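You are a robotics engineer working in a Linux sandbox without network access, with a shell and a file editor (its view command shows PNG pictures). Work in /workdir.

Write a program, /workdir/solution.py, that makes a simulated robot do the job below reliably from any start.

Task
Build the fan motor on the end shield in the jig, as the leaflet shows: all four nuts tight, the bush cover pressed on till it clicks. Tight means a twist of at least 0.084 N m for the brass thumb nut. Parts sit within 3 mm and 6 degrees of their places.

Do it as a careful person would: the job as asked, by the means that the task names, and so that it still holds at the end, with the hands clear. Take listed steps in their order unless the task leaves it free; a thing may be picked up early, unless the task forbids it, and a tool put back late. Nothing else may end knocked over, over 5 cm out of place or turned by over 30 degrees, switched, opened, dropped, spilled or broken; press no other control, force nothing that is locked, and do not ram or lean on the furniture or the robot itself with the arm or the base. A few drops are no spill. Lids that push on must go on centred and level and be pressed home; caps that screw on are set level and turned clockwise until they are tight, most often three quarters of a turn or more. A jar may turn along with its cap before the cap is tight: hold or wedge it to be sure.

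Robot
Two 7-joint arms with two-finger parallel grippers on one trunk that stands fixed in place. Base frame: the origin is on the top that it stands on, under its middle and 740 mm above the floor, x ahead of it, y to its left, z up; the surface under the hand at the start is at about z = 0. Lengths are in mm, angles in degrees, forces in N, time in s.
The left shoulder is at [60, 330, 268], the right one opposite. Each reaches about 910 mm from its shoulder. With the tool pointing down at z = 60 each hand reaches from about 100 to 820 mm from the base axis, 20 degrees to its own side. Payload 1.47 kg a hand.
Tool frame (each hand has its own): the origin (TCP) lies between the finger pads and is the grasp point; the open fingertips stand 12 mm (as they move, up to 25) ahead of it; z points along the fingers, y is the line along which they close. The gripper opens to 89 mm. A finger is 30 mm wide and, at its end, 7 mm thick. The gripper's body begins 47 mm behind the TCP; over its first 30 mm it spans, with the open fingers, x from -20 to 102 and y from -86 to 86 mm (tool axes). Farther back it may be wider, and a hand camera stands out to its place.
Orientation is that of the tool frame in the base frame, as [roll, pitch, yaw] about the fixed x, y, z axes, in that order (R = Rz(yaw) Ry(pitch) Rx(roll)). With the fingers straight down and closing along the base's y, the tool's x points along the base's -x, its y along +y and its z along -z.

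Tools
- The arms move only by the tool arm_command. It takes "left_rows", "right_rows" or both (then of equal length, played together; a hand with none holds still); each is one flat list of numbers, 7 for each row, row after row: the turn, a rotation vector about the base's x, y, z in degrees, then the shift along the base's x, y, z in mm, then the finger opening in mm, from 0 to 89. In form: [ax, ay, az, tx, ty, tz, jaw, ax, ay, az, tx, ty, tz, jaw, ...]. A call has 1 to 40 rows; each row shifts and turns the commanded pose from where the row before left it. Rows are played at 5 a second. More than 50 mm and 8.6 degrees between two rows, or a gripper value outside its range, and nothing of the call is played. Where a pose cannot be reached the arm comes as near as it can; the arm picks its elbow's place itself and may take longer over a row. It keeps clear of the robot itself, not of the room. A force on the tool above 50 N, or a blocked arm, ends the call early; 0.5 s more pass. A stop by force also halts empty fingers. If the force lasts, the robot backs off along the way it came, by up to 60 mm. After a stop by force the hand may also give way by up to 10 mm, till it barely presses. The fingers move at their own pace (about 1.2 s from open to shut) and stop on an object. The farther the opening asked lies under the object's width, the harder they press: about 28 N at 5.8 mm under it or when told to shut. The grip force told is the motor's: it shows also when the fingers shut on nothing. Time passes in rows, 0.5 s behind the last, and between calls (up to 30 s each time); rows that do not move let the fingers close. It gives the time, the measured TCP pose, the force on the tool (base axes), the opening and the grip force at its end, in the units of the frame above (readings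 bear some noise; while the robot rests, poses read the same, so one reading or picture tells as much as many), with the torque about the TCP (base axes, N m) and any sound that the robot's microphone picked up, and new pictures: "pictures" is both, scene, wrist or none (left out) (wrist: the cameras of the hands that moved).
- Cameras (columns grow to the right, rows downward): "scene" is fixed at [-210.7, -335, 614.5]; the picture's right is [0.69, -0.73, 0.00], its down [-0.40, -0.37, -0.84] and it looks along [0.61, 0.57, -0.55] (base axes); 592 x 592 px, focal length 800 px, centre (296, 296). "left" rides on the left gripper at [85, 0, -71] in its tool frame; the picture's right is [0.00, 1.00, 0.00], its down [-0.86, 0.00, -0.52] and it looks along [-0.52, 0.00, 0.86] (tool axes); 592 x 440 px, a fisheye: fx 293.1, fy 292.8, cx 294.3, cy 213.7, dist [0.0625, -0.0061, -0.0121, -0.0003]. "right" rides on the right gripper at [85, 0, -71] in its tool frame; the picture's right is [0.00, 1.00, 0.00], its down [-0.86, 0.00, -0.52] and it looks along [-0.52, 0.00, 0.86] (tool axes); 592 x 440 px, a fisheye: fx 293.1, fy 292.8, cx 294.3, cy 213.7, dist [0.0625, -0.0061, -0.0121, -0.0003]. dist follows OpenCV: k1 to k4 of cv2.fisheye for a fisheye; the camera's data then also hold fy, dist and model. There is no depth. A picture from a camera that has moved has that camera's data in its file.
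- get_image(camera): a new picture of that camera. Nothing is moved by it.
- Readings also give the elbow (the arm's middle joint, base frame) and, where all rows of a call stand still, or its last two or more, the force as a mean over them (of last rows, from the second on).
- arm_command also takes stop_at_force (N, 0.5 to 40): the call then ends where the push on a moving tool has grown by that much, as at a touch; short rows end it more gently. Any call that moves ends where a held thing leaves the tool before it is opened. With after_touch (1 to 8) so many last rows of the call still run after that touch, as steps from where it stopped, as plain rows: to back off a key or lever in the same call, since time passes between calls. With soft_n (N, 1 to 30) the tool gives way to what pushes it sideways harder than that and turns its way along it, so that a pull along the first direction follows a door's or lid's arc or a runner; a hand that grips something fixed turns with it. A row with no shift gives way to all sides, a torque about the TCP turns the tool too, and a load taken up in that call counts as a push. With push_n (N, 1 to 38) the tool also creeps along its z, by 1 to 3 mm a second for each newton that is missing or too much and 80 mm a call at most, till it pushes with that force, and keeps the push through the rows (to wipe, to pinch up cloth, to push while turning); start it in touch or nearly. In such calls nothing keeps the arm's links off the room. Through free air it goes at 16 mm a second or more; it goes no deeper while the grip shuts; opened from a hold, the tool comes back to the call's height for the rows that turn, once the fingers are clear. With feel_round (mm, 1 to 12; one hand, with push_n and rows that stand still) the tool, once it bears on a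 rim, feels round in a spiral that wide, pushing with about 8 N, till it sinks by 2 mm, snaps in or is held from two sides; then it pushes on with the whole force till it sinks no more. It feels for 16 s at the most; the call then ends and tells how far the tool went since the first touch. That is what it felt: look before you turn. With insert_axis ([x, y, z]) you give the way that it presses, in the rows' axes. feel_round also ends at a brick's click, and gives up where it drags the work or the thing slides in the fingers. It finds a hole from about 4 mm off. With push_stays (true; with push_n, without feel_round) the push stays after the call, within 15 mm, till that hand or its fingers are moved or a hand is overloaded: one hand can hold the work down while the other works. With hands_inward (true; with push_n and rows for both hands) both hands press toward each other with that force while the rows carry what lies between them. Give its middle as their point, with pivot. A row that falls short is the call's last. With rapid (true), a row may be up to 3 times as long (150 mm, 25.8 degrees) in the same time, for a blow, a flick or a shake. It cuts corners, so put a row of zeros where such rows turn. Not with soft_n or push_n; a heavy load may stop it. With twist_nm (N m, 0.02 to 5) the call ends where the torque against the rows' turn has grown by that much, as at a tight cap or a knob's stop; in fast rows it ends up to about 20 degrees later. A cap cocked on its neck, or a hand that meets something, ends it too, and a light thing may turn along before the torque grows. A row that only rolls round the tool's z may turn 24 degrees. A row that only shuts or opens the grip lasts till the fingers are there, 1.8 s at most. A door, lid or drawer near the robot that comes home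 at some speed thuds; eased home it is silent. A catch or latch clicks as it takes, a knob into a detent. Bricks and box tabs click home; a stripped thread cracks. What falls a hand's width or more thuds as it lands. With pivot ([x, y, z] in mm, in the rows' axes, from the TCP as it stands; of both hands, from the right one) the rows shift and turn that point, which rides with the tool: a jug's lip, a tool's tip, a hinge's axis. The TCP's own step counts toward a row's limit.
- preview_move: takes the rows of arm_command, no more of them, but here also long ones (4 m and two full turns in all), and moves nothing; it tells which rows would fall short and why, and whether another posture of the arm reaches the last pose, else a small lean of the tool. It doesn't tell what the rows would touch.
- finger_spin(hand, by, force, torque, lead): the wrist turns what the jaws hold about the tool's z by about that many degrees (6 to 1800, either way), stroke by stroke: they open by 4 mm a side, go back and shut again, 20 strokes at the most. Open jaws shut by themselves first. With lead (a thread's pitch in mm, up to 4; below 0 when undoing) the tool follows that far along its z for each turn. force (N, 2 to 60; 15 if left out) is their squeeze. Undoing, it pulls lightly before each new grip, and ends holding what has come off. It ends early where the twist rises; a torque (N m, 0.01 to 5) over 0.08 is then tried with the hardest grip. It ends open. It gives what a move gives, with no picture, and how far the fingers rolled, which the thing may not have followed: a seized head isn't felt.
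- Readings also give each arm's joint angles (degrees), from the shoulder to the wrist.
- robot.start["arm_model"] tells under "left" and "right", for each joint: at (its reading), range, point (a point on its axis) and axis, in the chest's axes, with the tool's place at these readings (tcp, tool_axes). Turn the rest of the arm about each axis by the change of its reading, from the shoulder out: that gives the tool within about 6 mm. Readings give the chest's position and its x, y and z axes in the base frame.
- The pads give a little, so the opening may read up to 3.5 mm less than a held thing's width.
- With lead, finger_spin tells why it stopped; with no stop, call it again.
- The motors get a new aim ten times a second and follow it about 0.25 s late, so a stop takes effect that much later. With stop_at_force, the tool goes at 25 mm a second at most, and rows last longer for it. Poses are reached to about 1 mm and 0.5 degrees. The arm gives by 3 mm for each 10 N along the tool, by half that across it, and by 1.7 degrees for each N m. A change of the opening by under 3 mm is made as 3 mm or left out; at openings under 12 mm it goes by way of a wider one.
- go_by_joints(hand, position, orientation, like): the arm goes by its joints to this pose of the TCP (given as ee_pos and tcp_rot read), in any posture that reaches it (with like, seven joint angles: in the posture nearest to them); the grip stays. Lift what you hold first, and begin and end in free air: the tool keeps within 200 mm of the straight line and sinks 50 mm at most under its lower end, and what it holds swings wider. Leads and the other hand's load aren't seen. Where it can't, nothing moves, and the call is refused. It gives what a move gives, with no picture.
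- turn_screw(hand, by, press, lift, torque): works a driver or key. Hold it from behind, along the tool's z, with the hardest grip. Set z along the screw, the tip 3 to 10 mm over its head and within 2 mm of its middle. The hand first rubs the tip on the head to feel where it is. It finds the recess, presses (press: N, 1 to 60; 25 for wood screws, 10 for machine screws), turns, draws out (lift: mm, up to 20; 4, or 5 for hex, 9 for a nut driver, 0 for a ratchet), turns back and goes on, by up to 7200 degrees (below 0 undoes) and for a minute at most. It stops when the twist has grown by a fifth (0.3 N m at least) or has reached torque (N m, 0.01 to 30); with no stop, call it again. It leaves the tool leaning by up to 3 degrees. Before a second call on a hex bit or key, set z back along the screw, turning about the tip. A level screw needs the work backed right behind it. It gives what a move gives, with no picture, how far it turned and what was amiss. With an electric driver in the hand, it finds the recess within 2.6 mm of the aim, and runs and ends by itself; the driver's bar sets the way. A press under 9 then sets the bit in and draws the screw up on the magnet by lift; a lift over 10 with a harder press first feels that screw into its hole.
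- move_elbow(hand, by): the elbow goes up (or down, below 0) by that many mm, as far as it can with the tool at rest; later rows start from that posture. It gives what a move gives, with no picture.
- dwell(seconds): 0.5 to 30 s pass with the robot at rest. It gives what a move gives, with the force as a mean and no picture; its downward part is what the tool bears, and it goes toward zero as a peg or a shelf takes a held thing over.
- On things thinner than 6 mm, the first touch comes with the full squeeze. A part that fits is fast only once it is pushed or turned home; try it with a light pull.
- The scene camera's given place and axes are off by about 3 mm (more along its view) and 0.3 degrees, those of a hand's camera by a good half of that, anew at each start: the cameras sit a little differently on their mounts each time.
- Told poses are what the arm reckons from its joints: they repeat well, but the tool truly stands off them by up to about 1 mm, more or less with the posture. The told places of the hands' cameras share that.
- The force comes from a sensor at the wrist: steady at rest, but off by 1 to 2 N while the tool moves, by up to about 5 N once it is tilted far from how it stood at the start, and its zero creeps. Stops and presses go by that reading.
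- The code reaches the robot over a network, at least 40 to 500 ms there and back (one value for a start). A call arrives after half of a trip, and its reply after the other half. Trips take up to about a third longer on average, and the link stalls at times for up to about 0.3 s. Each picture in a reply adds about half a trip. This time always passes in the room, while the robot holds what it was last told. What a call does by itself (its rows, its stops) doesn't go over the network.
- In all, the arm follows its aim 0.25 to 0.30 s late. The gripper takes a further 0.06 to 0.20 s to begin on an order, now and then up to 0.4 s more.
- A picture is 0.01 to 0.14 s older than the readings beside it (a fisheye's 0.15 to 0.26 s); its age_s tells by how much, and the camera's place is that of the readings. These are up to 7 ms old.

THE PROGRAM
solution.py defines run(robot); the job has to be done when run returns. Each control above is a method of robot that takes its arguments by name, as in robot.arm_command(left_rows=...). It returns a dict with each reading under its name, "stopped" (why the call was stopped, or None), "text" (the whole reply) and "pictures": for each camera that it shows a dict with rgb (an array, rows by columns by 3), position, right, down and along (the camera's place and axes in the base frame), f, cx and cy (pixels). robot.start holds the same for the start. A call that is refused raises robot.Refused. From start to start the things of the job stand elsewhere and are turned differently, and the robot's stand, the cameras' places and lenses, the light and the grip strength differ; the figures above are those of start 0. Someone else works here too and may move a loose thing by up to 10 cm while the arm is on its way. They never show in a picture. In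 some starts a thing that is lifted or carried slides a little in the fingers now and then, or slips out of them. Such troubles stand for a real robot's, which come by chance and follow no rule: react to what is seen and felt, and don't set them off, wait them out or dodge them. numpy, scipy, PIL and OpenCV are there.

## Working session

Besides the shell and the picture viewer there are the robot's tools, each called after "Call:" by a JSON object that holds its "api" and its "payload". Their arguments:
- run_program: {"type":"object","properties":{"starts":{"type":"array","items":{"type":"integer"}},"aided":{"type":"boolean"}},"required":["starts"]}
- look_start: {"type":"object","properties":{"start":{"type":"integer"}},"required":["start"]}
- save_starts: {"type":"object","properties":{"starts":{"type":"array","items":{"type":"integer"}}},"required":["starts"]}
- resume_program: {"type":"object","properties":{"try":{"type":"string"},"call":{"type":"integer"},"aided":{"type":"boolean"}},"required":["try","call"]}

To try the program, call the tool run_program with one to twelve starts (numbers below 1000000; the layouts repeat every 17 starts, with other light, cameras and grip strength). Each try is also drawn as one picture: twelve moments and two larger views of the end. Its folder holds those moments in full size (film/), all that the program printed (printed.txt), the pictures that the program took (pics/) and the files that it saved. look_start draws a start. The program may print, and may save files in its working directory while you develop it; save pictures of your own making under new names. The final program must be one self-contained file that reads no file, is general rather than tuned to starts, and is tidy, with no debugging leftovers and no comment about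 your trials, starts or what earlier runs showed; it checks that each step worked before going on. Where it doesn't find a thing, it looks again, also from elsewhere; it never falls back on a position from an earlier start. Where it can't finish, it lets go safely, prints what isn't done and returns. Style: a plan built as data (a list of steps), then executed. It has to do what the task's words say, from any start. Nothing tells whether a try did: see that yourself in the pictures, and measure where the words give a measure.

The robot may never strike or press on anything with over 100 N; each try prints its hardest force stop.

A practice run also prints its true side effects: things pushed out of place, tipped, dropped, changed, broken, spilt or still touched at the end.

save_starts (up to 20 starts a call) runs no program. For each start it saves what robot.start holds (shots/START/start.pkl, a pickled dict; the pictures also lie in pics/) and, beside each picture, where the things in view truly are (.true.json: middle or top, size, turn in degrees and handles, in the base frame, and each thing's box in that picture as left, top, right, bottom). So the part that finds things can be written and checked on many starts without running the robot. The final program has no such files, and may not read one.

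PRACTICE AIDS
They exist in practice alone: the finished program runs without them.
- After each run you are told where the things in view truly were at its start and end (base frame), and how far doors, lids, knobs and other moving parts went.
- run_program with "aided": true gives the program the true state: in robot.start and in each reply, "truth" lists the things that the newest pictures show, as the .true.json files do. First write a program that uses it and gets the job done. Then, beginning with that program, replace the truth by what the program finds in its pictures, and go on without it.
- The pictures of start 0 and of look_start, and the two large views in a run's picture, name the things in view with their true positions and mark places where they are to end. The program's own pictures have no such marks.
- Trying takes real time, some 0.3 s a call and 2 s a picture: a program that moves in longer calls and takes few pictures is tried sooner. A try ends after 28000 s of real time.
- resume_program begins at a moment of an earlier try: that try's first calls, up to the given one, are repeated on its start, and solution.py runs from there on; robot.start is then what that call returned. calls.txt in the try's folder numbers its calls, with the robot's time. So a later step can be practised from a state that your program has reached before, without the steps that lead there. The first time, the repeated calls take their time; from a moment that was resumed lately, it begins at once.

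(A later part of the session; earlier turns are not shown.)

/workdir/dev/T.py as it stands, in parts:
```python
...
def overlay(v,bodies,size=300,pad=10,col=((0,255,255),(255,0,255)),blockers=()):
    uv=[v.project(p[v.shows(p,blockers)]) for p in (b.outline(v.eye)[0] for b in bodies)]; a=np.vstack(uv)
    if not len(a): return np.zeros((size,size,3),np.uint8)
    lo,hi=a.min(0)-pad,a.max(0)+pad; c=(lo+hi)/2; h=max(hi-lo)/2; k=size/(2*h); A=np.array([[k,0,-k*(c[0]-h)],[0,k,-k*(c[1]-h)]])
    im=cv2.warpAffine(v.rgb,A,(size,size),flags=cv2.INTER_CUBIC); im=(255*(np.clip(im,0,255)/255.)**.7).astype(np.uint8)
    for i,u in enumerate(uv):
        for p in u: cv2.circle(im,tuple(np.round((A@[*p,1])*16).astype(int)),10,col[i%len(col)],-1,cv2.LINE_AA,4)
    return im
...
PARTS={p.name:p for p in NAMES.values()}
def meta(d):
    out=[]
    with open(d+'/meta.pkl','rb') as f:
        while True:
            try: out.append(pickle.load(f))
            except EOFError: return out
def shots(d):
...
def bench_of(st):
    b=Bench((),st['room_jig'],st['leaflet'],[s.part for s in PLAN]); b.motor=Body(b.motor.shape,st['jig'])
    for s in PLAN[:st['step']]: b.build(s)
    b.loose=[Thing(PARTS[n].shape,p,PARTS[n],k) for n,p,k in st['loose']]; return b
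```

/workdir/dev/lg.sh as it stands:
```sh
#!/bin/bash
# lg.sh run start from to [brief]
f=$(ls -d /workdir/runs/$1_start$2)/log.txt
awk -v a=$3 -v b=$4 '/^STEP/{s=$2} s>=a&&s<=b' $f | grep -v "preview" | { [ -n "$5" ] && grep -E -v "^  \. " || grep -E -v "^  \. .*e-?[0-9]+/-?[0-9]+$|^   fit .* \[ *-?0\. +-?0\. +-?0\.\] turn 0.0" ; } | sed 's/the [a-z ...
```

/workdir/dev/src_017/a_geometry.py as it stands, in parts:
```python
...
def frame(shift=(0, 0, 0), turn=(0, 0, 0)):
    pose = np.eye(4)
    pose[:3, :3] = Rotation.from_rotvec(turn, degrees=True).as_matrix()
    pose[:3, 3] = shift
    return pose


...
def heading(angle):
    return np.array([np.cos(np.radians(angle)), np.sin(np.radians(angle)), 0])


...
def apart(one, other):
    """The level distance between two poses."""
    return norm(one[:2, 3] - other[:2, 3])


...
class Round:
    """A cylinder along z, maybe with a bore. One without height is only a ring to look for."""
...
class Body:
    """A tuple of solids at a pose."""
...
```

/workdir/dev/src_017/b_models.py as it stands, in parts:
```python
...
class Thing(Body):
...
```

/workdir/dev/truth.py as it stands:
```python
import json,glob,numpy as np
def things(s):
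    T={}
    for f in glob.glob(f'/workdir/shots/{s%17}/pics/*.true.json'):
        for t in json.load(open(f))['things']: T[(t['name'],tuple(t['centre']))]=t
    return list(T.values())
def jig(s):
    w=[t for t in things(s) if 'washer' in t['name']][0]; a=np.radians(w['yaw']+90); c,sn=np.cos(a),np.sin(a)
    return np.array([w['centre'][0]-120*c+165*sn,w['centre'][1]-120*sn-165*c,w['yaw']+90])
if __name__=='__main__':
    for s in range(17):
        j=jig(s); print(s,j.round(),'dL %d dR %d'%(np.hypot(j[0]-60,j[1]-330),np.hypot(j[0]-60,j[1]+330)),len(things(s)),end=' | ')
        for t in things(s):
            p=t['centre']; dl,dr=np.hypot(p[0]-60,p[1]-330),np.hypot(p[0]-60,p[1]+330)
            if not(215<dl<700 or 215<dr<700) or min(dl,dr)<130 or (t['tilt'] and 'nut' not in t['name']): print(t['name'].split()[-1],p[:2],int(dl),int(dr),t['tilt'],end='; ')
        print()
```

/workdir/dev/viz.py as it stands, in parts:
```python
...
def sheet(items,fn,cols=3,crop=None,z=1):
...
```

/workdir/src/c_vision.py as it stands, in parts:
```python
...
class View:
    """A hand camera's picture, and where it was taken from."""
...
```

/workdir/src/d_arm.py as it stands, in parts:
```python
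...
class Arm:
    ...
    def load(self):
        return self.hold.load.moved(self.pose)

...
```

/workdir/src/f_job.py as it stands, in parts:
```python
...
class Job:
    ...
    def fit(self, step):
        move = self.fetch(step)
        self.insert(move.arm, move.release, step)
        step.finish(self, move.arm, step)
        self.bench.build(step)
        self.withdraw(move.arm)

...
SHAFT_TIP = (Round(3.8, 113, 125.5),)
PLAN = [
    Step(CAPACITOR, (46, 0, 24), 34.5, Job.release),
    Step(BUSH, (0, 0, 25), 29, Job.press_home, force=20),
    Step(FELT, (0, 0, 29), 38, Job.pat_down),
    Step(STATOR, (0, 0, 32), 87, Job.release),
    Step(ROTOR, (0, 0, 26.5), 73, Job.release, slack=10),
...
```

```bash
cd /workdir; W=220 dev/lg.sh 020 96 4 6 | head -120
```

```text
STEP 4 rotor call 186 t 308 real 722
 INSPECT rotor@[306.4 328.8  49.2] up yaw-0 -> rotor@[306.7 328.8  49.2] up yaw0 score 0.64 TRUE [307.0, 329.0, 50.0] yaw 155.0 tilt 0 z [0.0, 99.0]
 TAKE l use rotor@[306.7 328.8  49.2] up yaw0 [ -0. 247. 105.   0.  -0.] > [-28. 304. 131. -17.   0.]
  . 199 324s l 7r j0 [306.  328.9 142.8] F [-0.3 -0.3 -0.4] w 0.0 20.2 e0/0 : the held thing left the tool
 TROUBLE fit the rotor is not in the fingers
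STEP 4 rotor call 199 t 324 real 741
 INSPECT rotor@[305.2 329.4  49.2] up yaw-0 -> rotor@[305.7 328.4  49.2] up yaw-0 score 0.68 TRUE [306.0, 329.0, 50.0] yaw 152.0 tilt 0 z [0.0, 99.0]
 TAKE l use rotor@[305.7 328.4  49.2] up yaw-0 [ -0. 246. 105.   0.  -0.] > [-28. 304. 131. -17.   0.]
   fit rotor share 0.57 [ 0.1 -0.1  1.5] turn 0.0
 LOAD shift [ 0.   0.  -1.5] lean -0.0 rotor@[318.7 196.  165.7] up yaw-135 TRUE [319.0, 196.0, 164.0] yaw 107.0 tilt 0 z [115.0, 214.0]
   fit 27 share 0.64 [0.5 0.2 0. ] turn 0.2
  . 228 369s l 36r j0 stop_at=4 [328.2 187.2 130.7] F [ 0.1 -0.2 -1.6] w 8.1 28.1 e1/-2 TOUCH
  . 229 386s l 3r j0 push_n=8 feel_ro=2.5 [327.3 188.1 128.6] F [-0.3 -1.2  6.8] w 8.1 28.1 e1/-3 : [-1.9, 1.5, -1.4]
 INSERTED height 0.1 off [-0.2 -0.3  0.1]
 AFTER rotor [328.4 187.2  26.5] TRUE [329.0, 186.0, 76.0] yaw 106.0 tilt 2 z [26.0, 126.0]
STEP 5 spacer call 233 t 392 real 862
 INSPECT spacer@[277.   94.3   6. ] up yaw0 -> spacer@[277.5  93.8   6. ] up yaw-0 score 0.64 TRUE [277.0, 94.0, 6.0] yaw -139.0 tilt 0 z [0.0, 12.0]
 TAKE l use spacer@[277.5  93.8   6. ] up yaw-0 [-47. 321.  28. -73.  -0.] > [-28. 304.  93. -17.   0.]
   fit spacer share 0.46 [-0.1 -0.   0.6] turn 0.0
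 LOAD shift [0. 0. 0.] lean -0.0 spacer@[316.3 199.4 150.6] up yaw-135 TRUE [316.0, 199.0, 151.0] yaw -64.0 tilt 0 z [145.0, 157.0]
   fit 29 share 0.59 [-0.4 -0.4  0. ] turn 0.2
   fit 1 share 0.28 [-1.9  1.7  0. ] turn 0.0
  . 254 418s l 40r j0 stop_at=4 [325.8 188.8 153. ] F [ 0.1 -0.2  0.7] w 14.8 28.3 e2/-4 TOUCH
  . 255 435s l 3r j0 push_n=8 feel_ro=2.5 [327.3 188.7 152.7] F [-0.3 -0.6  8.7] w 14.8 27.8 e2/-4 : [0.8, 0.7, -0.1]
  . 256 437s l 37r j0 stop_at=4 [328.1 187.8 152.4] F [ 0.1 -0.1  0.1] w 14.8 28.0 e2/-5 TOUCH
  . 257 458s l 3r j0 push_n=8 feel_ro=3.5 [327.  184.   97.6] F [4.4 0.6 5.1] w 14.8 27.7 e3/-5 : [-1.9, -2.8, 0.1]
  . 258 459s l 1r j0 stop_at=4 [325.9 185.1  97.6] F [0.9 0.7 0.7] w 14.8 28.2 e3/-5 TOUCH
  . 259 476s l 3r j0 push_n=8 feel_ro=4 [328.4 185.8  97.3] F [-1.3 -2.1  8. ] w 14.8 27.8 e3/-3 : [1.8, 1.2, -0.3]
  . 260 477s l 1r j0 stop_at=4 [328.3 186.1  97.3] F [0.3 0.  0.9] w 14.8 27.9 e3/-4 TOUCH
 INSERTED height 4.6 off [ 1.1 -0.7  4.6]
 AFTER spacer [328.1 186.8  65. ] TRUE [329.0, 185.0, 70.0] yaw -53.0 tilt 1 z [64.0, 76.0]
STEP 6 washer call 263 t 483 real 1212
 INSPECT washer@[529.9 222.1  21.5] up yaw-45 -> washer@[529.5 218.9  21.5] up yaw-45 score 0.74 TRUE [530.0, 219.0, 22.0] yaw -135.0 tilt 0 z [20.0, 23.0]
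 INSPECT washer@[529.5 218.9  21.5] up yaw-45 -> washer@[529.7 218.8  21.5] up yaw-45 score 0.78 TRUE [530.0, 219.0, 22.0] yaw -135.0 tilt 0 z [20.0, 23.0]
 TAKE l use washer@[529.7 218.8  21.5] up yaw-45 [-13. 483.  44. -62.   0.] > [-28. 304. 101. -17.   0.]
   fit washer share 0.39 [-0.2 -0.1 -0. ] turn 0.0
 LOAD shift [0. 0. 0.] lean 0.0 washer@[314.1 201.9 146.9] up yaw-135 TRUE [314.0, 202.0, 147.0] yaw -105.0 tilt 0 z [146.0, 149.0]
   fit 30 share 0.59 [ 0.2 -0.1  0. ] turn 0.2
   fit 1 share 0.32 [-1.8  1.9  0. ] turn 0.0
  . 291 514s l 38r j0 stop_at=4 [326.8 189.4 149.2] F [ 0.2 -0.3  0.6] w 20.8 28.1 e1/-3 TOUCH
  . 292 532s l 3r j0 push_n=8 feel_ro=2.5 [327.1 190.6 146.4] F [-0.2 -0.8  7.3] w 20.8 27.3 e1/-3 : [-0.2, 2.5, -2.5]
  . 293 533s l 33r j0 stop_at=4 [328.8 189.9 146.8] F [-0.3 -0.3  1.4] w 20.8 28.1 e1/-3 TOUCH
  . 294 550s l 3r j0 push_n=8 feel_ro=3.5 [329.3 191.  145.4] F [ 0.2 -0.4  7.6] w 20.8 28.2 e1/-1 : [-0.2, 1.7, -1.3]
  . 295 552s l 33r j0 stop_at=4 [329.6 189.8 145.2] F [ 0.1 -0.3  1. ] w 20.8 28.2 e1/-3 TOUCH
  . 296 569s l 3r j0 push_n=8 feel_ro=4 [331.2 187.4 145.3] F [-0.6  0.5  9.8] w 20.8 28.5 e2/-5 : [0.0, -1.6, -0.1]
  . 297 571s l 32r j0 stop_at=4 [331.2 188.3 145.2] F [-0.3 -0.1  1.2] w 20.8 28.0 e2/-4 TOUCH
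 TROUBLE fit the washer does not go down into its seat
STEP 6 washer call 298 t 572 real 1528
 INSPECT washer@[693.2 599.4   1.5] up yaw0 -> washer@[691.  599.3   1.5] up yaw-0 score 0.93 
 TAKE l use washer@[691.  599.3   1.5] up yaw-0 [ 23. 686.  27. -53.   0.] > [-28. 304. 104. -17.   0.]
  . 329 611s l 6r j33 stop_at=2 [691.  599.1  24.5] F [ 0.1 -0.1  0.9] w 32.8 0.5 e-2/-3 TOUCH
  . 336 620s l go_by_joints [544.5 313.3 115.4] F [0.4 0.  0.2] w 0.0 22.5 e1/1 heard: thud stopped (left hand): the held thing left the tool
 TROUBLE fit the washer is not in the fingers
STEP 6 washer call 336 t 620 real 1587
 INSPECT washer@[563.9 408.8   1.5] up yaw-0 -> washer@[564.6 408.7   1.5] up yaw-0 score 0.83 TRUE [565.0, 409.0, 2.0] yaw 73.0 tilt 180 z [0.0, 3.0]
 TAKE l use washer@[564.6 408.7   1.5] up yaw-0 [  9. 511.  27.   6.   0.] > [-28. 304. 104. -17.   0.]
  . 360 648s l 6r j33 stop_at=2 [564.2 409.1  24.9] F [0.2 0.  0.6] w 32.8 0.0 e-0/-1 TOUCH
  . 367 658s l go_by_joints [510.5 312.3  99.1] F [ 0.6 -4.   1.4] w 0.0 22.0 e6/3 stopped (left hand): the held thing left the tool OFF [  9.  -4.   0. 141.   0.  42.  -6.] [ -4.   7.   6. 132.  -1.  41.   0.]
 TROUBLE fit the washer is not in the fingers
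STEP 6 washer call 367 t 658 real 1630
 INSPECT washer@[486.7 255.1   1.5] up yaw0 -> washer@[486.1 254.7   1.5] up yaw-0 score 0.84 TRUE [486.0, 254.0, 2.0] yaw -57.0 tilt 0 z [0.0, 3.0]
 TAKE l use washer@[486.1 254.7   1.5] up yaw-0 [-10. 433.  27.  -5.  -0.] > [-28. 304. 104. -17.   0.]
  . 387 681s l 6r j33 stop_at=2 [485.8 255.4  24.7] F [-0.2  0.   0.6] w 32.5 0.0 e0/1 TOUCH
  . 389 684s l 1r j0 [485.9 254.9  27.3] F [-0.3 -0.1  1.8] w 0.0 22.0 e0/1 : the held thing left the tool
 TROUBLE fit the fingers did not close on the washer
STEP 6 washer call 392 t 688 real 1663
 INSPECT washer@[486.1 254.7   1.5] up yaw-0 -> None score 0.18 TRUE [491.0, 267.0, 2.0] yaw -60.0 tilt 0 z [0.0, 3.0]
 INSPECT washer@[490.5 267.    1.5] up yaw-0 -> washer@[491.  267.    1.5] up yaw-0 score 0.83 TRUE [491.0, 267.0, 2.0] yaw -60.0 tilt 0 z [0.0, 3.0]
 TAKE l use washer@[491.  267.    1.5] up yaw-0 [ -8. 436.  27.  -7.   0.] > [-28. 304. 104. -17.   0.]
  . 422 719s l 6r j33 stop_at=2 [490.9 266.5  24.9] F [-0.1  0.   0.6] w 32.8 0.2 e0/-0 TOUCH
  . 424 722s l 1r j0 [491.3 266.5  27.2] F [-0.1  0.1  1.4] w 0.0 22.0 e0/-0 : the held thing left the tool
  . 425 723s l 3r j0 [491.5 266.4  27.2] F [ 0.4 -0.1  0.8] w 0.0 22.7 e0/-0 : the held thing left the tool
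 TROUBLE fit the fingers did not close on the washer
STEP 6 washer call 427 t 726 real 1704
 INSPECT washer@[491.  267.    1.5] up yaw-0 -> washer@[491.9 263.7   1.5] up yaw-0 score 0.82 TRUE [492.0, 264.0, 2.0] yaw -57.0 tilt 0 z [0.0, 3.0]
 TAKE l use washer@[491.9 263.7   1.5] up yaw-0 [ -9. 437.  27.  -6.   0.] > [-28. 304. 104. -17.   0.]
  . 441 738s l 6r j33 stop_at=2 [492.1 263.8  24.8] F [0.3 0.2 0.8] w 32.8 0.0 e0/1 TOUCH
  . 443 741s l 1r j0 [492.3 263.8  27.3] F [ 0.4 -0.1  0.4] w 0.0 22.7 e0/1 : the held thing left the tool
 TROUBLE fit the fingers did not close on the washer
STEP 6 washer call 446 t 746 real 1728
 INSPECT washer@[491.9 263.7   1.5] up yaw-0 -> None score 0.24 TRUE [497.0, 279.0, 2.0] yaw -61.0 tilt 0 z [0.0, 3.0]
 INSPECT washer@[496.6 278.7   1.5] up yaw-0 -> washer@[497.3 278.9   1.5] up yaw-0 score 0.95 TRUE [497.0, 279.0, 2.0] yaw -61.0 tilt 0 z [0.0, 3.0]
 TAKE l use washer@[497.3 278.9   1.5] up yaw-0 [ -7. 440.  27.   7.  -0.] > [-28. 304. 104. -17.   0.]
  . 475 776s l 6r j33 stop_at=2 [497.6 279.3  24.6] F [0.2 0.  0.7] w 32.5 0.0 e0/0 TOUCH
   fit washer share 0.38 [-0.2 -0.1 -0.5] turn 0.0
 LOAD shift [0. 0. 0.] lean 0.0 washer@[313.5 201.4 146.2] up yaw-135 TRUE [314.0, 201.0, 146.0] yaw -107.0 tilt 0 z [145.0, 148.0]
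   fit 30 share 0.55 [0.3 0.4 0. ] turn 0.2
   fit 1 share 0.41 [ 2.6 -0.8  0. ] turn 0.0
  . 486 790s l 1r j0 [331.  186.  170.6] F [ 0.1 -0.3  0.3] w 0.0 22.7 e1/-3 heard: thud : the held thing left the tool
 TROUBLE fit the washer is not in the fingers
STEP 6 washer call 486 t 790 real 1783
 TROUBLE fit the washer is out of reach
END t 811 real 1804
```

```bash
cd /workdir; cat dev/T.py dev/viz.py | head -120; grep -h -A1 "fit 1 share" runs/020_*/log.txt | grep -v "^--" | grep "fit 1" | awk '{print}' | head -80
```

```text
import sys,pickle,glob,os,time; sys.path.insert(0,'/workdir/dev')
for f in sorted(glob.glob('/workdir/src/*.py')): exec(compile(open(f).read(),f,'exec'))
from viz import sheet
import truth as TR
np.set_printoptions(precision=2,suppress=True,linewidth=200)
NAMES={'bronze bush':BUSH,'wound stator':STATOR,'cage rotor':ROTOR,'blue spacer':SPACER,'front end shield':FRONT_SHIELD,'white shaft collar':COLLAR,'box capacitor':CAPACITOR,'brass thumb nut':NUT,'black bush cover':COVER,'felt oil ring':FELT,'red fibre washer':WASHER}
def true_pose(t):
    p=NAMES[t['name']]; h=t['size'][2]
    if t['tilt']>45: return frame(t['centre'],(0,0,t['yaw']+((90 if t['centre'][:2]==[404,268] else -90) if p is ROTOR else 0)))@frame(turn=(0,-90,0))@frame((0,0,-h/2))
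    return frame((*t['centre'][:2],t['foot_top_z'][0]),(0,0,t['yaw']+(90 if p is CAPACITOR else 0)))
def sets():
    for d in sorted(glob.glob('/workdir/runs/01[03]_start*')): yield int(d.split('start')[1]),pickle.load(open(d+'/P.pkl','rb'))
def mk(c,mount=None): return View(c,c['tool'],c['w'],CAMERA if mount is None else mount)
def overlay(v,bodies,size=300,pad=10,col=((0,255,255),(255,0,255)),blockers=()):
    uv=[v.project(p[v.shows(p,blockers)]) for p in (b.outline(v.eye)[0] for b in bodies)]; a=np.vstack(uv)
    if not len(a): return np.zeros((size,size,3),np.uint8)
    lo,hi=a.min(0)-pad,a.max(0)+pad; c=(lo+hi)/2; h=max(hi-lo)/2; k=size/(2*h); A=np.array([[k,0,-k*(c[0]-h)],[0,k,-k*(c[1]-h)]])
    im=cv2.warpAffine(v.rgb,A,(size,size),flags=cv2.INTER_CUBIC); im=(255*(np.clip(im,0,255)/255.)**.7).astype(np.uint8)
    for i,u in enumerate(uv):
        for p in u: cv2.circle(im,tuple(np.round((A@[*p,1])*16).astype(int)),10,col[i%len(col)],-1,cv2.LINE_AA,4)
    return im
def leaflet_true(s):
    for _,P in sets():
        if _%17!=s%17: continue
        for n,c in P.items():
            if n[0] in 'lrc':
                for t in c['truth']:
                    if 'leaflet' in t['name']: return frame((*t['centre'][:2],0),(0,0,t['yaw']+90))@frame((-96.5,0,0))
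def known_true(s,P):
    J=P['J']; K=[Body(ROBOT,np.eye(4)),Body(JIG+REAR_SHIELD+RACK+WALLS+BEYOND_BENCH,J)]
    K+=[Body(p.shape,J@frame((120,y,20))) for p,y in ((WASHER,165),(FELT,220),(FELT,275))]
    L=leaflet_true(s)
    return K+([Body(LEAFLET,L)] if L is not None else [Body(LEAFLET,J@frame((190,0,0)))])

def calibrated():
    if os.path.exists('/workdir/dev/cal.pkl'): C=pickle.load(open('/workdir/dev/cal.pkl','rb'))
    else:
        C={}
        for s,P in sets():
            for h in ('left','right'):
                vs=[mk(c) for n,c in P.items() if n[0]==h[0]]
                sh=np.median([-(inv(v.tool)@v.fit(Body(pad_shape(v.width),v.tool),(1.5,1.5,1.5,0,0,0),axes=v.tool)[0].pose)[:3,3] for v in vs],0)
                M=frame(sh)@CAMERA
                cs=[mk(c,M) for n,c in P.items() if n[0]=='c' and c['hand']==h and c['of']['name']=='jig']
                z=np.mean([v.fit(Body(JIG+REAR_SHIELD,P['J']),(2,2,2,0,0,1),[v.hand])[0].pose[2,3] for v in cs]) if cs else -.5
                C[s,h]=(M,z)
        pickle.dump(C,open('/workdir/dev/cal.pkl','wb'))
    for s,P in sets():
        V={}
        for n,c in P.items():
            if n[0] in 'lrc':
                M,z=C[s,c['hand']]; V[n]=View(c,raised(c['tool'],-z),c['w'],M); V[n].truth=[t for t in c['truth'] if t['name'] in NAMES]; V[n].of=c.get('of')
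        yield s,P,V
W=[CAPACITOR,BUSH,BUSH,STATOR,ROTOR,SPACER,FRONT_SHIELD,NUT,NUT,NUT,NUT,COVER,COLLAR]
LEAF={0:(225,-8,-3),1:(223,52,-2),2:(220,-20,0),3:(223,-4,-1),4:(177,-36,-6),5:(217,-32,4),6:(205,94,0),7:(216,59,-4),8:(235,12,0),9:(202,-4,-2),10:(226,-8,3),11:(225,-28,2),12:(235,-88,1),13:(210,-76,-2),14:(207,8,1),15:(222,56,4),16:(219,20,-2)}
def leaflet_true(s):
    j=TR.jig(s); l=LEAF[s%17]; return frame((*j[:2],0),(0,0,j[2]))@frame((*l[:2],0),(0,0,l[2]))
def tthings(ts): return [Thing(NAMES[t['name']].shape,true_pose(t),NAMES[t['name']]) for t in ts if t['name'] in NAMES]

import hashlib
PARTS={p.name:p for p in NAMES.values()}
def meta(d):
    out=[]
    with open(d+'/meta.pkl','rb') as f:
        while True:
            try: out.append(pickle.load(f))
            except EOFError: return out
def shots(d):
    ims={}
    for f in glob.glob(d+'/pics/*.png'):
        im=np.ascontiguousarray(cv2.imread(f)[...,::-1]); ims[hashlib.md5(im.tobytes()).hexdigest()]=im
    out=[]
    for m in meta(d):
        if m['kind']=='shot' and m['md5'] in ims:
            m['cam']['rgb']=ims[m['md5']]; m['view']=View(m['cam'],m['tool'],m['w'],m['mount']); out.append(m)
    return out
def bench_of(st):
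    b=Bench((),st['room_jig'],st['leaflet'],[s.part for s in PLAN]); b.motor=Body(b.motor.shape,st['jig'])
    for s in PLAN[:st['step']]: b.build(s)
    b.loose=[Thing(PARTS[n].shape,p,PARTS[n],k) for n,p,k in st['loose']]; return b
import numpy as np, cv2
def sheet(items,fn,cols=3,crop=None,z=1):
    ims=[]
    for n,im in items:
        im=im[...,::-1]
        if crop: im=im[crop[1]:crop[3],crop[0]:crop[2]]
        im=cv2.resize(im,None,fx=z,fy=z,interpolation=cv2.INTER_CUBIC).copy()
        cv2.putText(im,str(n),(5,18),0,.6,(0,255,255),2); ims.append(im)
    while len(ims)%cols: ims.append(np.zeros_like(ims[0]))
    cv2.imwrite(fn,np.vstack([np.hstack(ims[i:i+cols]) for i in range(0,len(ims),cols)]))
   fit 1 share 0.56 [2.8 0.7 0. ] turn 0.0
   fit 1 share 0.43 [3.8 2.3 0. ] turn 0.0
   fit 1 share 0.41 [-1.6  1.7  0. ] turn 0.0
   fit 1 share 0.63 [2.  1.1 0. ] turn 0.0
   fit 1 share 0.55 [1.7 1.5 0. ] turn 0.0
   fit 1 share 0.60 [2.6 1.4 0. ] turn 0.0
   fit 1 share 0.59 [0.7 2.  0. ] turn 0.0
   fit 1 share 0.73 [1.4 0.7 0. ] turn 0.0
   fit 1 share 0.52 [2.  0.6 0. ] turn 0.0
   fit 1 share 0.75 [ 1.2 -0.1  0. ] turn 0.0
   fit 1 share 0.70 [ 1.2 -0.   0. ] turn 0.0
   fit 1 share 0.58 [ 0.9 -0.2  0. ] turn 0.0
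   fit 1 share 0.75 [0.8 0.  0. ] turn 0.0
   fit 1 share 0.63 [ 0.9 -0.7  0. ] turn 0.0
   fit 1 share 0.67 [ 0.9 -0.3  0. ] turn 0.0
   fit 1 share 0.71 [2.1 1.5 0. ] turn 0.0
   fit 1 share 0.55 [1.3 0.  0. ] turn 0.0
   fit 1 share 0.46 [1.1 0.7 0. ] turn 0.0
   fit 1 share 0.38 [1.3 1.  0. ] turn 0.0
   fit 1 share 0.46 [0.9 0.9 0. ] turn 0.0
   fit 1 share 0.55 [1.4 1.5 0. ] turn 0.0
   fit 1 share 0.56 [-0.3 -0.1  0. ] turn 0.0
   fit 1 share 0.52 [0.9 0.1 0. ] turn 0.0
   fit 1 share 0.77 [0.6 0.2 0. ] turn 0.0
   fit 1 share 0.47 [1. 0. 0.] turn 0.0
   fit 1 share 0.29 [-0.4  0.1  0. ] turn 0.0
   fit 1 share 0.49 [ 1.1 -0.1  0. ] turn 0.0
   fit 1 share 0.74 [-0.2 -0.8  0. ] turn 0.0
   fit 1 share 0.64 [-0.2 -0.8  0. ] turn 0.0
   fit 1 share 0.67 [0.2 0.1 0. ] turn 0.0
   fit 1 share 0.50 [ 0.  -0.1  0. ] turn 0.0
   fit 1 share 0.37 [0.6 1.4 0. ] turn 0.0
   fit 1 share 0.47 [0.1 1.8 0. ] turn 0.0
   fit 1 share 0.74 [1.  0.7 0. ] turn 0.0
   fit 1 share 0.48 [0.7 0.5 0. ] turn 0.0
   fit 1 share 0.55 [0.8 0.2 0. ] turn 0.0
   fit 1 share 0.80 [0.5 0.7 0. ] turn 0.0
   fit 1 share 0.56 [-0.2  0.8  0. ] turn 0.0
   fit 1 share 0.39 [-1.7 -0.2  0. ] turn 0.0
   fit 1 share 0.59 [0.3 0.1 0. ] turn 0.0
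   fit 1 share 0.61 [ 0.2 -0.7  0. ] turn 0.0
   fit 1 share 0.57 [ 0.5 -0.4  0. ] turn 0.0
   fit 1 share 0.42 [1.2 1.9 0. ] turn 0.0
   fit 1 share 0.46 [0.2 0.1 0. ] turn 0.0
   fit 1 share 0.48 [0.2 1.  0. ] turn 0.0
   fit 1 share 0.65 [ 1.3 -0.5  0. ] turn 0.0
   fit 1 share 0.61 [ 1.3 -0.5  0. ] turn 0.0
   fit 1 share 0.57 [ 0.8 -1.   0. ] turn 0.0
   fit 1 share 0.85 [ 0.8 -0.1  0. ] turn 0.0
   fit 1 share 0.52 [0.  1.4 0. ] turn 0.0
   fit 1 share 0.64 [ 0.9 -0.2  0. ] turn 0.0
   fit 1 share 0.28 [-1.9  1.7  0. ] turn 0.0
   fit 1 share 0.32 [-1.8  1.9  0. ] turn 0.0
   fit 1 share 0.41 [ 2.6 -0.8  0. ] turn 0.0
   fit 1 share 0.69 [-0.3 -1.5  0. ] turn 0.0
   fit 1 share 0.73 [-0.1 -1.2  0. ] turn 0.0
   fit 1 share 0.74 [ 0.1 -0.2  0. ] turn 0.0
   fit 1 share 0.37 [-0.3 -1.3  0. ] turn 0.0
   fit 1 share 0.63 [ 0.4 -0.8  0. ] turn 0.0
   fit 1 share 0.55 [0.5 0.  0. ] turn 0.0
   fit 1 share 0.68 [ 0.3 -1.7  0. ] turn 0.0
   fit 1 share 0.65 [ 0.2 -1.5  0. ] turn 0.0
   fit 1 share 0.72 [ 0.6 -0.1  0. ] turn 0.0
```

```bash
cd /workdir; cat > dev/t20.py <<'E'
from T import *
d=sys.argv[1]
S=[s for s in shots(d) if s['tag']=='insert' and s['state']['step'] in (5,6,7)]
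items=[]
for s in S:
    v=s['view']; st=s['state']; b=bench_of(st); n,lp,w=s['load']; load=Thing(PARTS[n].shape,s['tool']@lp,PARTS[n])
    bl=[v.hand,load]; m,_=v.fit(b.motor,(1.2,1.2,0,0,0,.5),bl); jig=m.pose
    tip,sh=v.fit(Body(SHAFT_TIP,jig),(2,2,0,0,0,0),bl)
    print(st['step'],(tip.pose-jig)[:3,3],sh,jig[:3,3],[(t['name'],t['centre'],t['tilt'],t['yaw']) for t in s['truth'] if 'rotor' in t['name'] or 'stator' in t['name'] or 'spacer' in t['name']])
    items.append((st['step'],overlay(v,[tip,Body((Round(3.8,77,125.5),),jig)],size=450,pad=25)))
    items.append((st['step'],overlay(v,[Body((Round(3.8,77,125.5),),jig)],size=450,pad=25,col=((0,0,0),)) ))
sheet(items,'/workdir/dev/a.png',cols=4)
E
cd dev; export OMP_NUM_THREADS=1; python3 t20.py /workdir/runs/020_start96
```

```text
5 [-1.93  1.68  0.  ] 0.2843084796816412 [328.06 186.76   0.  ] [('wound stator', [328.0, 186.0, 52.0], 0, 135.0), ('cage rotor', [329.0, 186.0, 76.0], 2, 106.0), ('blue spacer', [316.0, 199.0, 151.0], 0, -64.0)]
6 [-1.8   1.89  0.  ] 0.3182064570931558 [328.28 186.67   0.  ] [('wound stator', [329.0, 187.0, 52.0], 0, 135.0), ('cage rotor', [329.0, 186.0, 76.0], 1, 141.0), ('blue spacer', [329.0, 185.0, 70.0], 1, -53.0)]
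6 [ 2.6  -0.85  0.  ] 0.4115195977090364 [328.53 187.04   0.  ] [('wound stator', [330.0, 187.0, 52.0], 0, 135.0), ('cage rotor', [330.0, 187.0, 76.0], 0, 157.0), ('blue spacer', [330.0, 186.0, 70.0], 0, -36.0)]
```

View /workdir/dev/a.png

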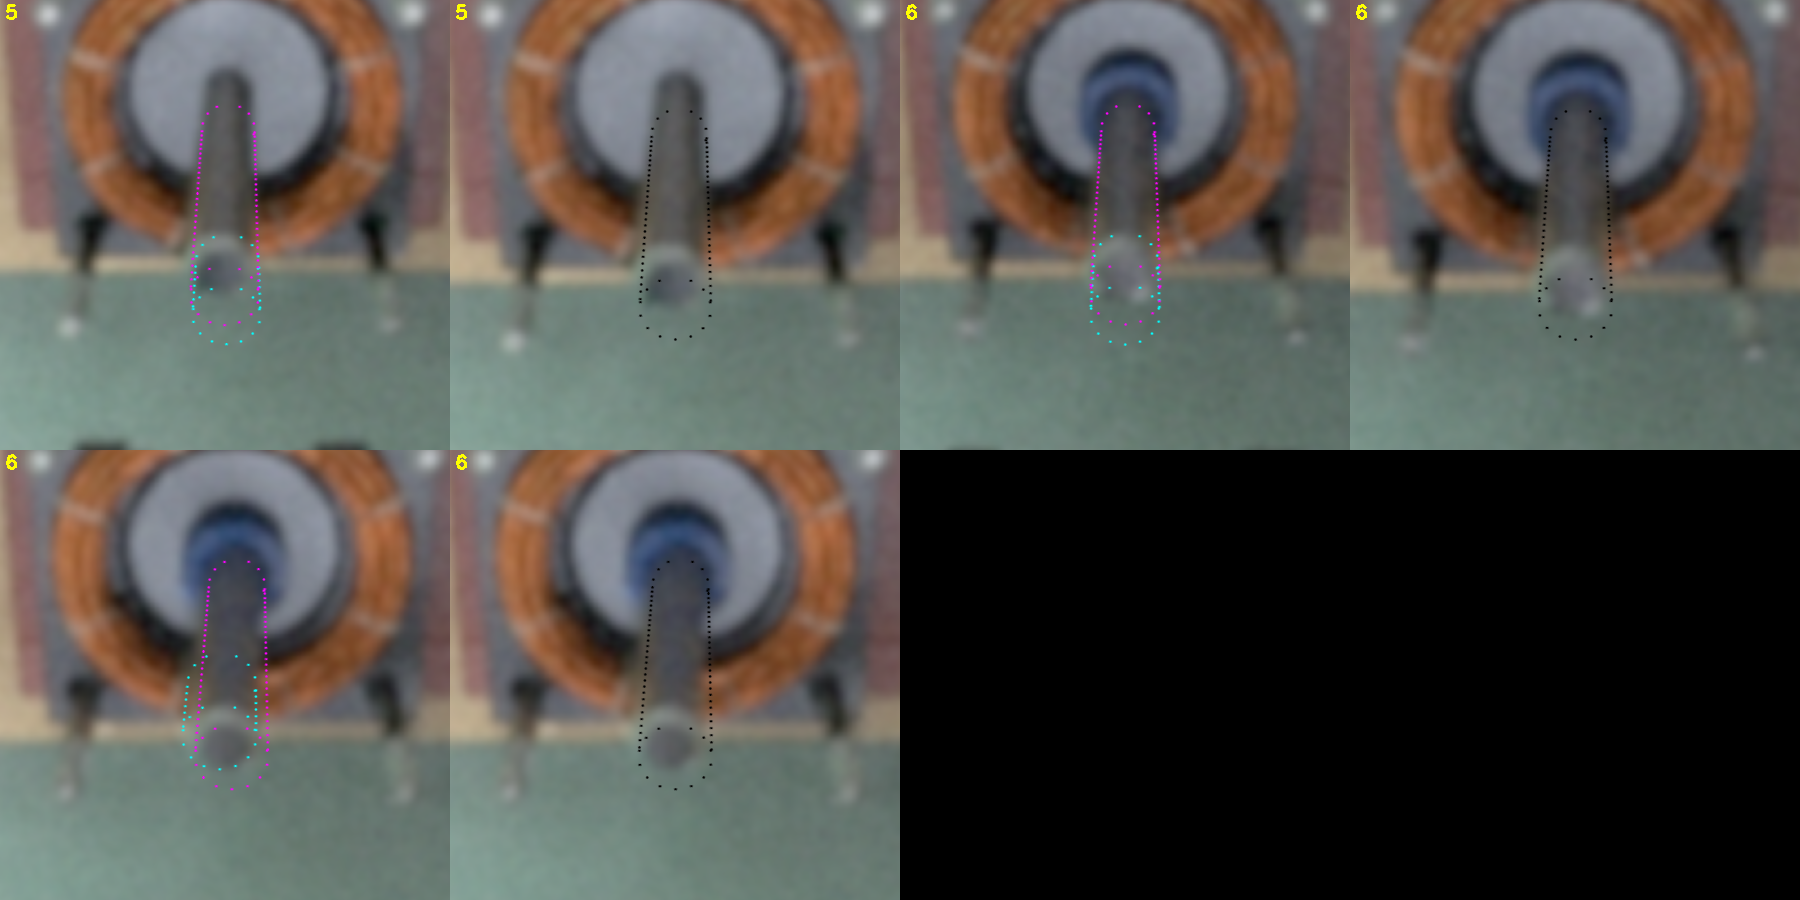

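```bash
cd /workdir; cat > dev/t21.py <<'E'
from T import *
out=[]
for d in sorted(glob.glob('/workdir/runs/01[5-9]_start*')+glob.glob('/workdir/runs/020_start*')):
    if not os.path.exists(d+'/meta.pkl'): continue
    try: S=[s for s in shots(d) if s['tag']=='insert' and s['state'] and PLAN[s['state']['step']].on_shaft and s['load']]
    except Exception as e: print(d,e); continue
    for s in S:
        v=s['view']; st=s['state']; b=bench_of(st); n,lp,w=s['load']; load=Thing(PARTS[n].shape,s['tool']@lp,PARTS[n])
        m,_=v.fit(b.motor,(1.2,1.2,0,0,0,.5),[v.hand,load])
        out.append(dict(d=d[-13:],step=st['step'],cam=s['cam'],tool=s['tool'],w=s['w'],mount=s['mount'],load=s['load'],jig=m.pose,truth=[t for t in s['truth'] or [] if 'rotor' in t['name']]))
print(len(out)); pickle.dump(out,open('/workdir/dev/tips.pkl','wb'))
E
cd dev; export OMP_NUM_THREADS=1; time python3 t21.py
```

```text
199
real	1m17.188s
user	1m9.800s
sys	0m5.316s
```

```bash
cd /workdir; cat > dev/t22.py <<'E'
from T import *
D=pickle.load(open('/workdir/dev/tips.pkl','rb'))
def vw(s):
    v=View(s['cam'],s['tool'],s['w'],s['mount']); n,lp,w=s['load']; return v,[v.hand,Thing(PARTS[n].shape,s['tool']@lp,PARTS[n])]
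if __name__=='__main__':
    sel=[s for s in D if s['step']==5]
    items=[]
    for s in sel[:36]:
        v,bl=vw(s); tip,sh=v.fit(Body(SHAFT_TIP,s['jig']),(2,2,0,0,0,0),bl)
        items.append((s['d'][-8:]+' %.2f'%sh,overlay(v,[Body((Round(3.8,125.5,125.5),),tip.pose)],size=230,pad=14)))
    sheet(items,'/workdir/dev/a.png',cols=8)
E
cd dev; export OMP_NUM_THREADS=1; time python3 t22.py
```

```text
real	0m0.963s
user	0m0.835s
sys	0m0.120s
```

View /workdir/dev/a.png

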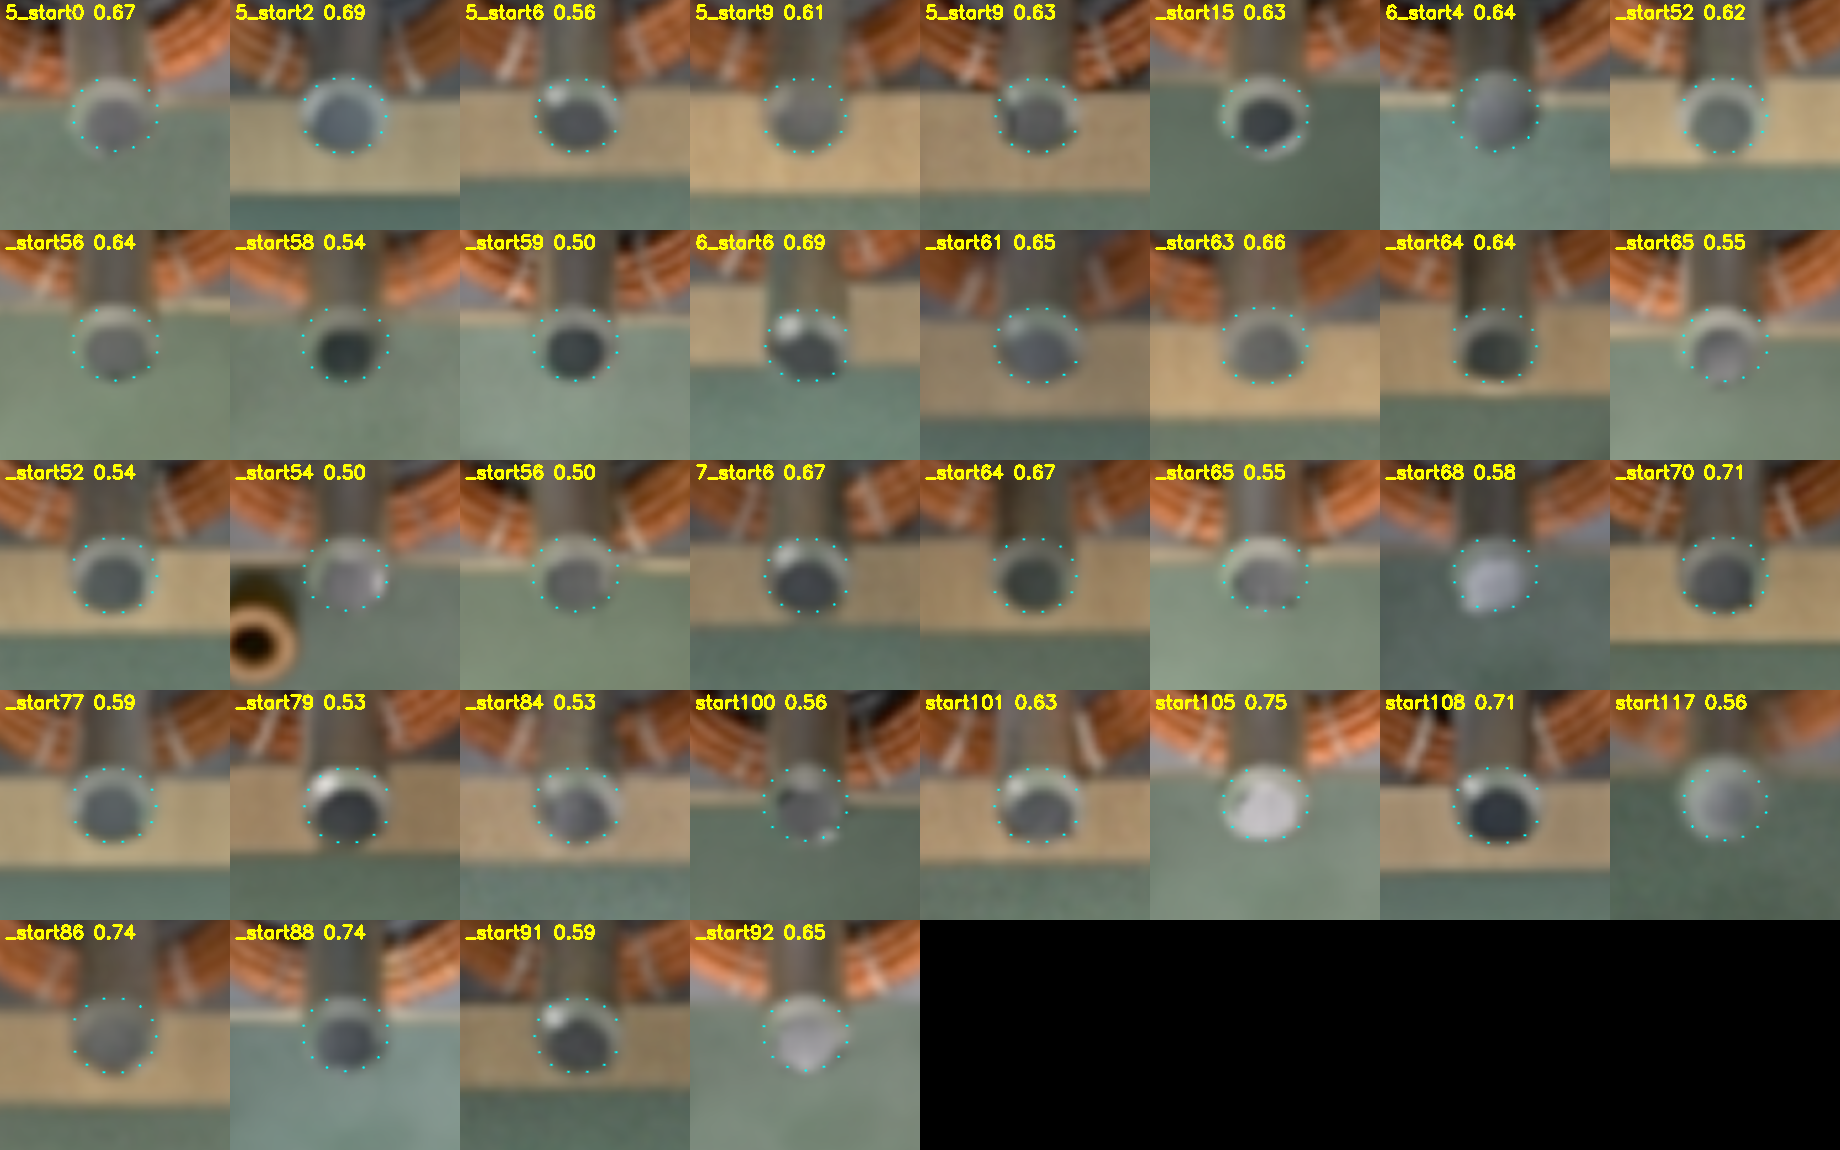

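```bash
cd /workdir; cat > dev/t23.py <<'E'
from t22 import *
rng=np.random.default_rng(1)
V=[vw(s) for s in D]
def variants():
    yield 'old',SHAFT_TIP,None
    for r,zc,R in ((2.8,124.5,3.8),(2.6,124.3,3.8),(3.0,124.7,3.8),(2.8,124.5,4.0),(2.8,124,3.8)):
        yield f'hid {r} {zc} {R}',(Round(R,100,zc),Round(r,125.5,125.5)),(Round(4,0,108),)
    yield 'rings',(Round(3.8,124.5,124.5),Round(2.8,125.5,125.5)),None
    yield 'lowring',(Round(3.8,113,124.5),Round(2.8,125.5,125.5)),None
    yield 'long',(Round(3.8,100,124.5),Round(2.8,125.5,125.5)),None
    yield 'long90',(Round(3.8,90,124.5),Round(2.8,125.5,125.5)),None
res={}
for name,shape,hide in variants():
    sh=[];off=[];bad=0;N=0
    for s,(v,bl) in zip(D,V):
        bl=bl+([Body(hide,s['jig'])] if hide else [])
        t,h=v.fit(Body(shape,s['jig']),(2,2,0,0,0,0),bl); sh.append(h); off.append(s['tool'][:3,:3].T@(t.pose-s['jig'])[:3,3])
        for k in range(3):
            d=3.3*heading(rng.uniform(0,360)); t2,_=v.fit(Body(shape,frame(d)@t.pose),(2,2,0,0,0,0),bl); bad+=apart(t2.pose,t.pose)>1; N+=1
    off=np.array(off); late=np.array([s['step']>=14 for s in D]); res[name]=off
    i96=[i for i,s in enumerate(D) if s['d'].endswith('96')]
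    print(name,'share %.2f min %.2f'%(np.mean(sh),min(sh)),'bad %d/%d'%(bad,N),'late mean',off[late].mean(0)[:2],'sd',off[late].std(0)[:2],'max',norm(off,axis=1).max().round(1),'96:',off[i96,:2].ravel())
E
cd dev; export OMP_NUM_THREADS=1; time python3 t23.py
```

```text
old share 0.58 min 0.28 bad 239/597 late mean [0.82 0.07] sd [0.8  0.57] max 4.4 96: [-2.55  0.19 -2.61 -0.05  2.43 -1.25]
hid 2.8 124.5 3.8 share 0.60 min 0.27 bad 115/597 late mean [0.21 0.11] sd [0.62 0.62] max 3.7 96: [ 3.46 -0.52  1.46 -0.38  1.39 -1.89]
hid 2.6 124.3 3.8 share 0.61 min 0.31 bad 108/597 late mean [0.26 0.12] sd [0.64 0.63] max 3.8 96: [ 3.35 -0.52  0.5  -0.17  1.29 -0.8 ]
hid 3.0 124.7 3.8 share 0.58 min 0.29 bad 122/597 late mean [0.18 0.1 ] sd [0.86 0.61] max 3.7 96: [ 3.57 -0.51  1.73 -0.34  1.76 -0.94]
hid 2.8 124.5 4.0 share 0.60 min 0.24 bad 131/597 late mean [0.2  0.06] sd [0.61 0.59] max 4.0 96: [ 3.22 -0.5   1.92 -0.47  1.95 -1.19]
hid 2.8 124 3.8 share 0.64 min 0.34 bad 124/597 late mean [0.05 0.09] sd [0.65 0.61] max 3.7 96: [ 3.2  -0.54  1.3  -0.32  1.47 -0.88]
rings share 0.61 min 0.32 bad 113/597 late mean [0.17 0.12] sd [0.66 0.67] max 3.7 96: [ 3.47 -0.56  0.75 -0.07  1.51 -0.79]
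lowring share 0.55 min 0.33 bad 136/597 late mean [0.37 0.13] sd [0.94 0.63] max 4.3 96: [ 3.46 -0.53  0.68 -0.2   1.5  -0.8 ]
long share 0.56 min 0.32 bad 140/597 late mean [0.37 0.09] sd [0.86 0.61] max 4.2 96: [ 3.46 -0.49  1.49 -0.44  1.5  -0.91]
long90 share 0.55 min 0.28 bad 154/597 late mean [-0.05  0.07] sd [1.08 0.61] max 3.9 96: [ 3.42 -0.38  1.86 -0.38  1.5  -0.85]
real	1m10.652s
user	1m8.793s
sys	0m1.555s
```

```bash
cd /workdir; cat > dev/t23.py <<'E'
from t22 import *
rng=np.random.default_rng(1)
V=[vw(s) for s in D]
shape=(Round(3.8,100,124.1),Round(2.7,125.5,125.5)); hide=(Round(4,0,108),)
items=[]; from collections import Counter; C=Counter(); N=Counter()
for s,(v,bl) in zip(D,V):
    bl=bl+[Body(hide,s['jig'])]
    t,h=v.fit(Body(shape,s['jig']),(2,2,0,0,0,0),bl); N[s['step']]+=1
    for k in range(3):
        d=3.3*heading(rng.uniform(0,360)); t2,h2=v.fit(Body(shape,frame(d)@t.pose),(2,2,0,0,0,0),bl)
        if apart(t2.pose,t.pose)>1:
            C[s['step']]+=1
            items.append(('%d %.2f %.2f'%(s['step'],h,h2),overlay(v,[Body(shape[1:],t.pose),Body(shape[1:],t2.pose)],size=230,pad=14))); break
print(C,N)
sheet(items[:40],'/workdir/dev/a.png',cols=8)
E
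cd dev; export OMP_NUM_THREADS=1; time python3 t23.py
```

```text
Counter({14: 19, 15: 18, 7: 16, 5: 10, 6: 8, 12: 4}) Counter({5: 39, 6: 39, 7: 37, 12: 28, 14: 28, 15: 28})
real	0m8.759s
user	0m7.221s
sys	0m1.441s
```

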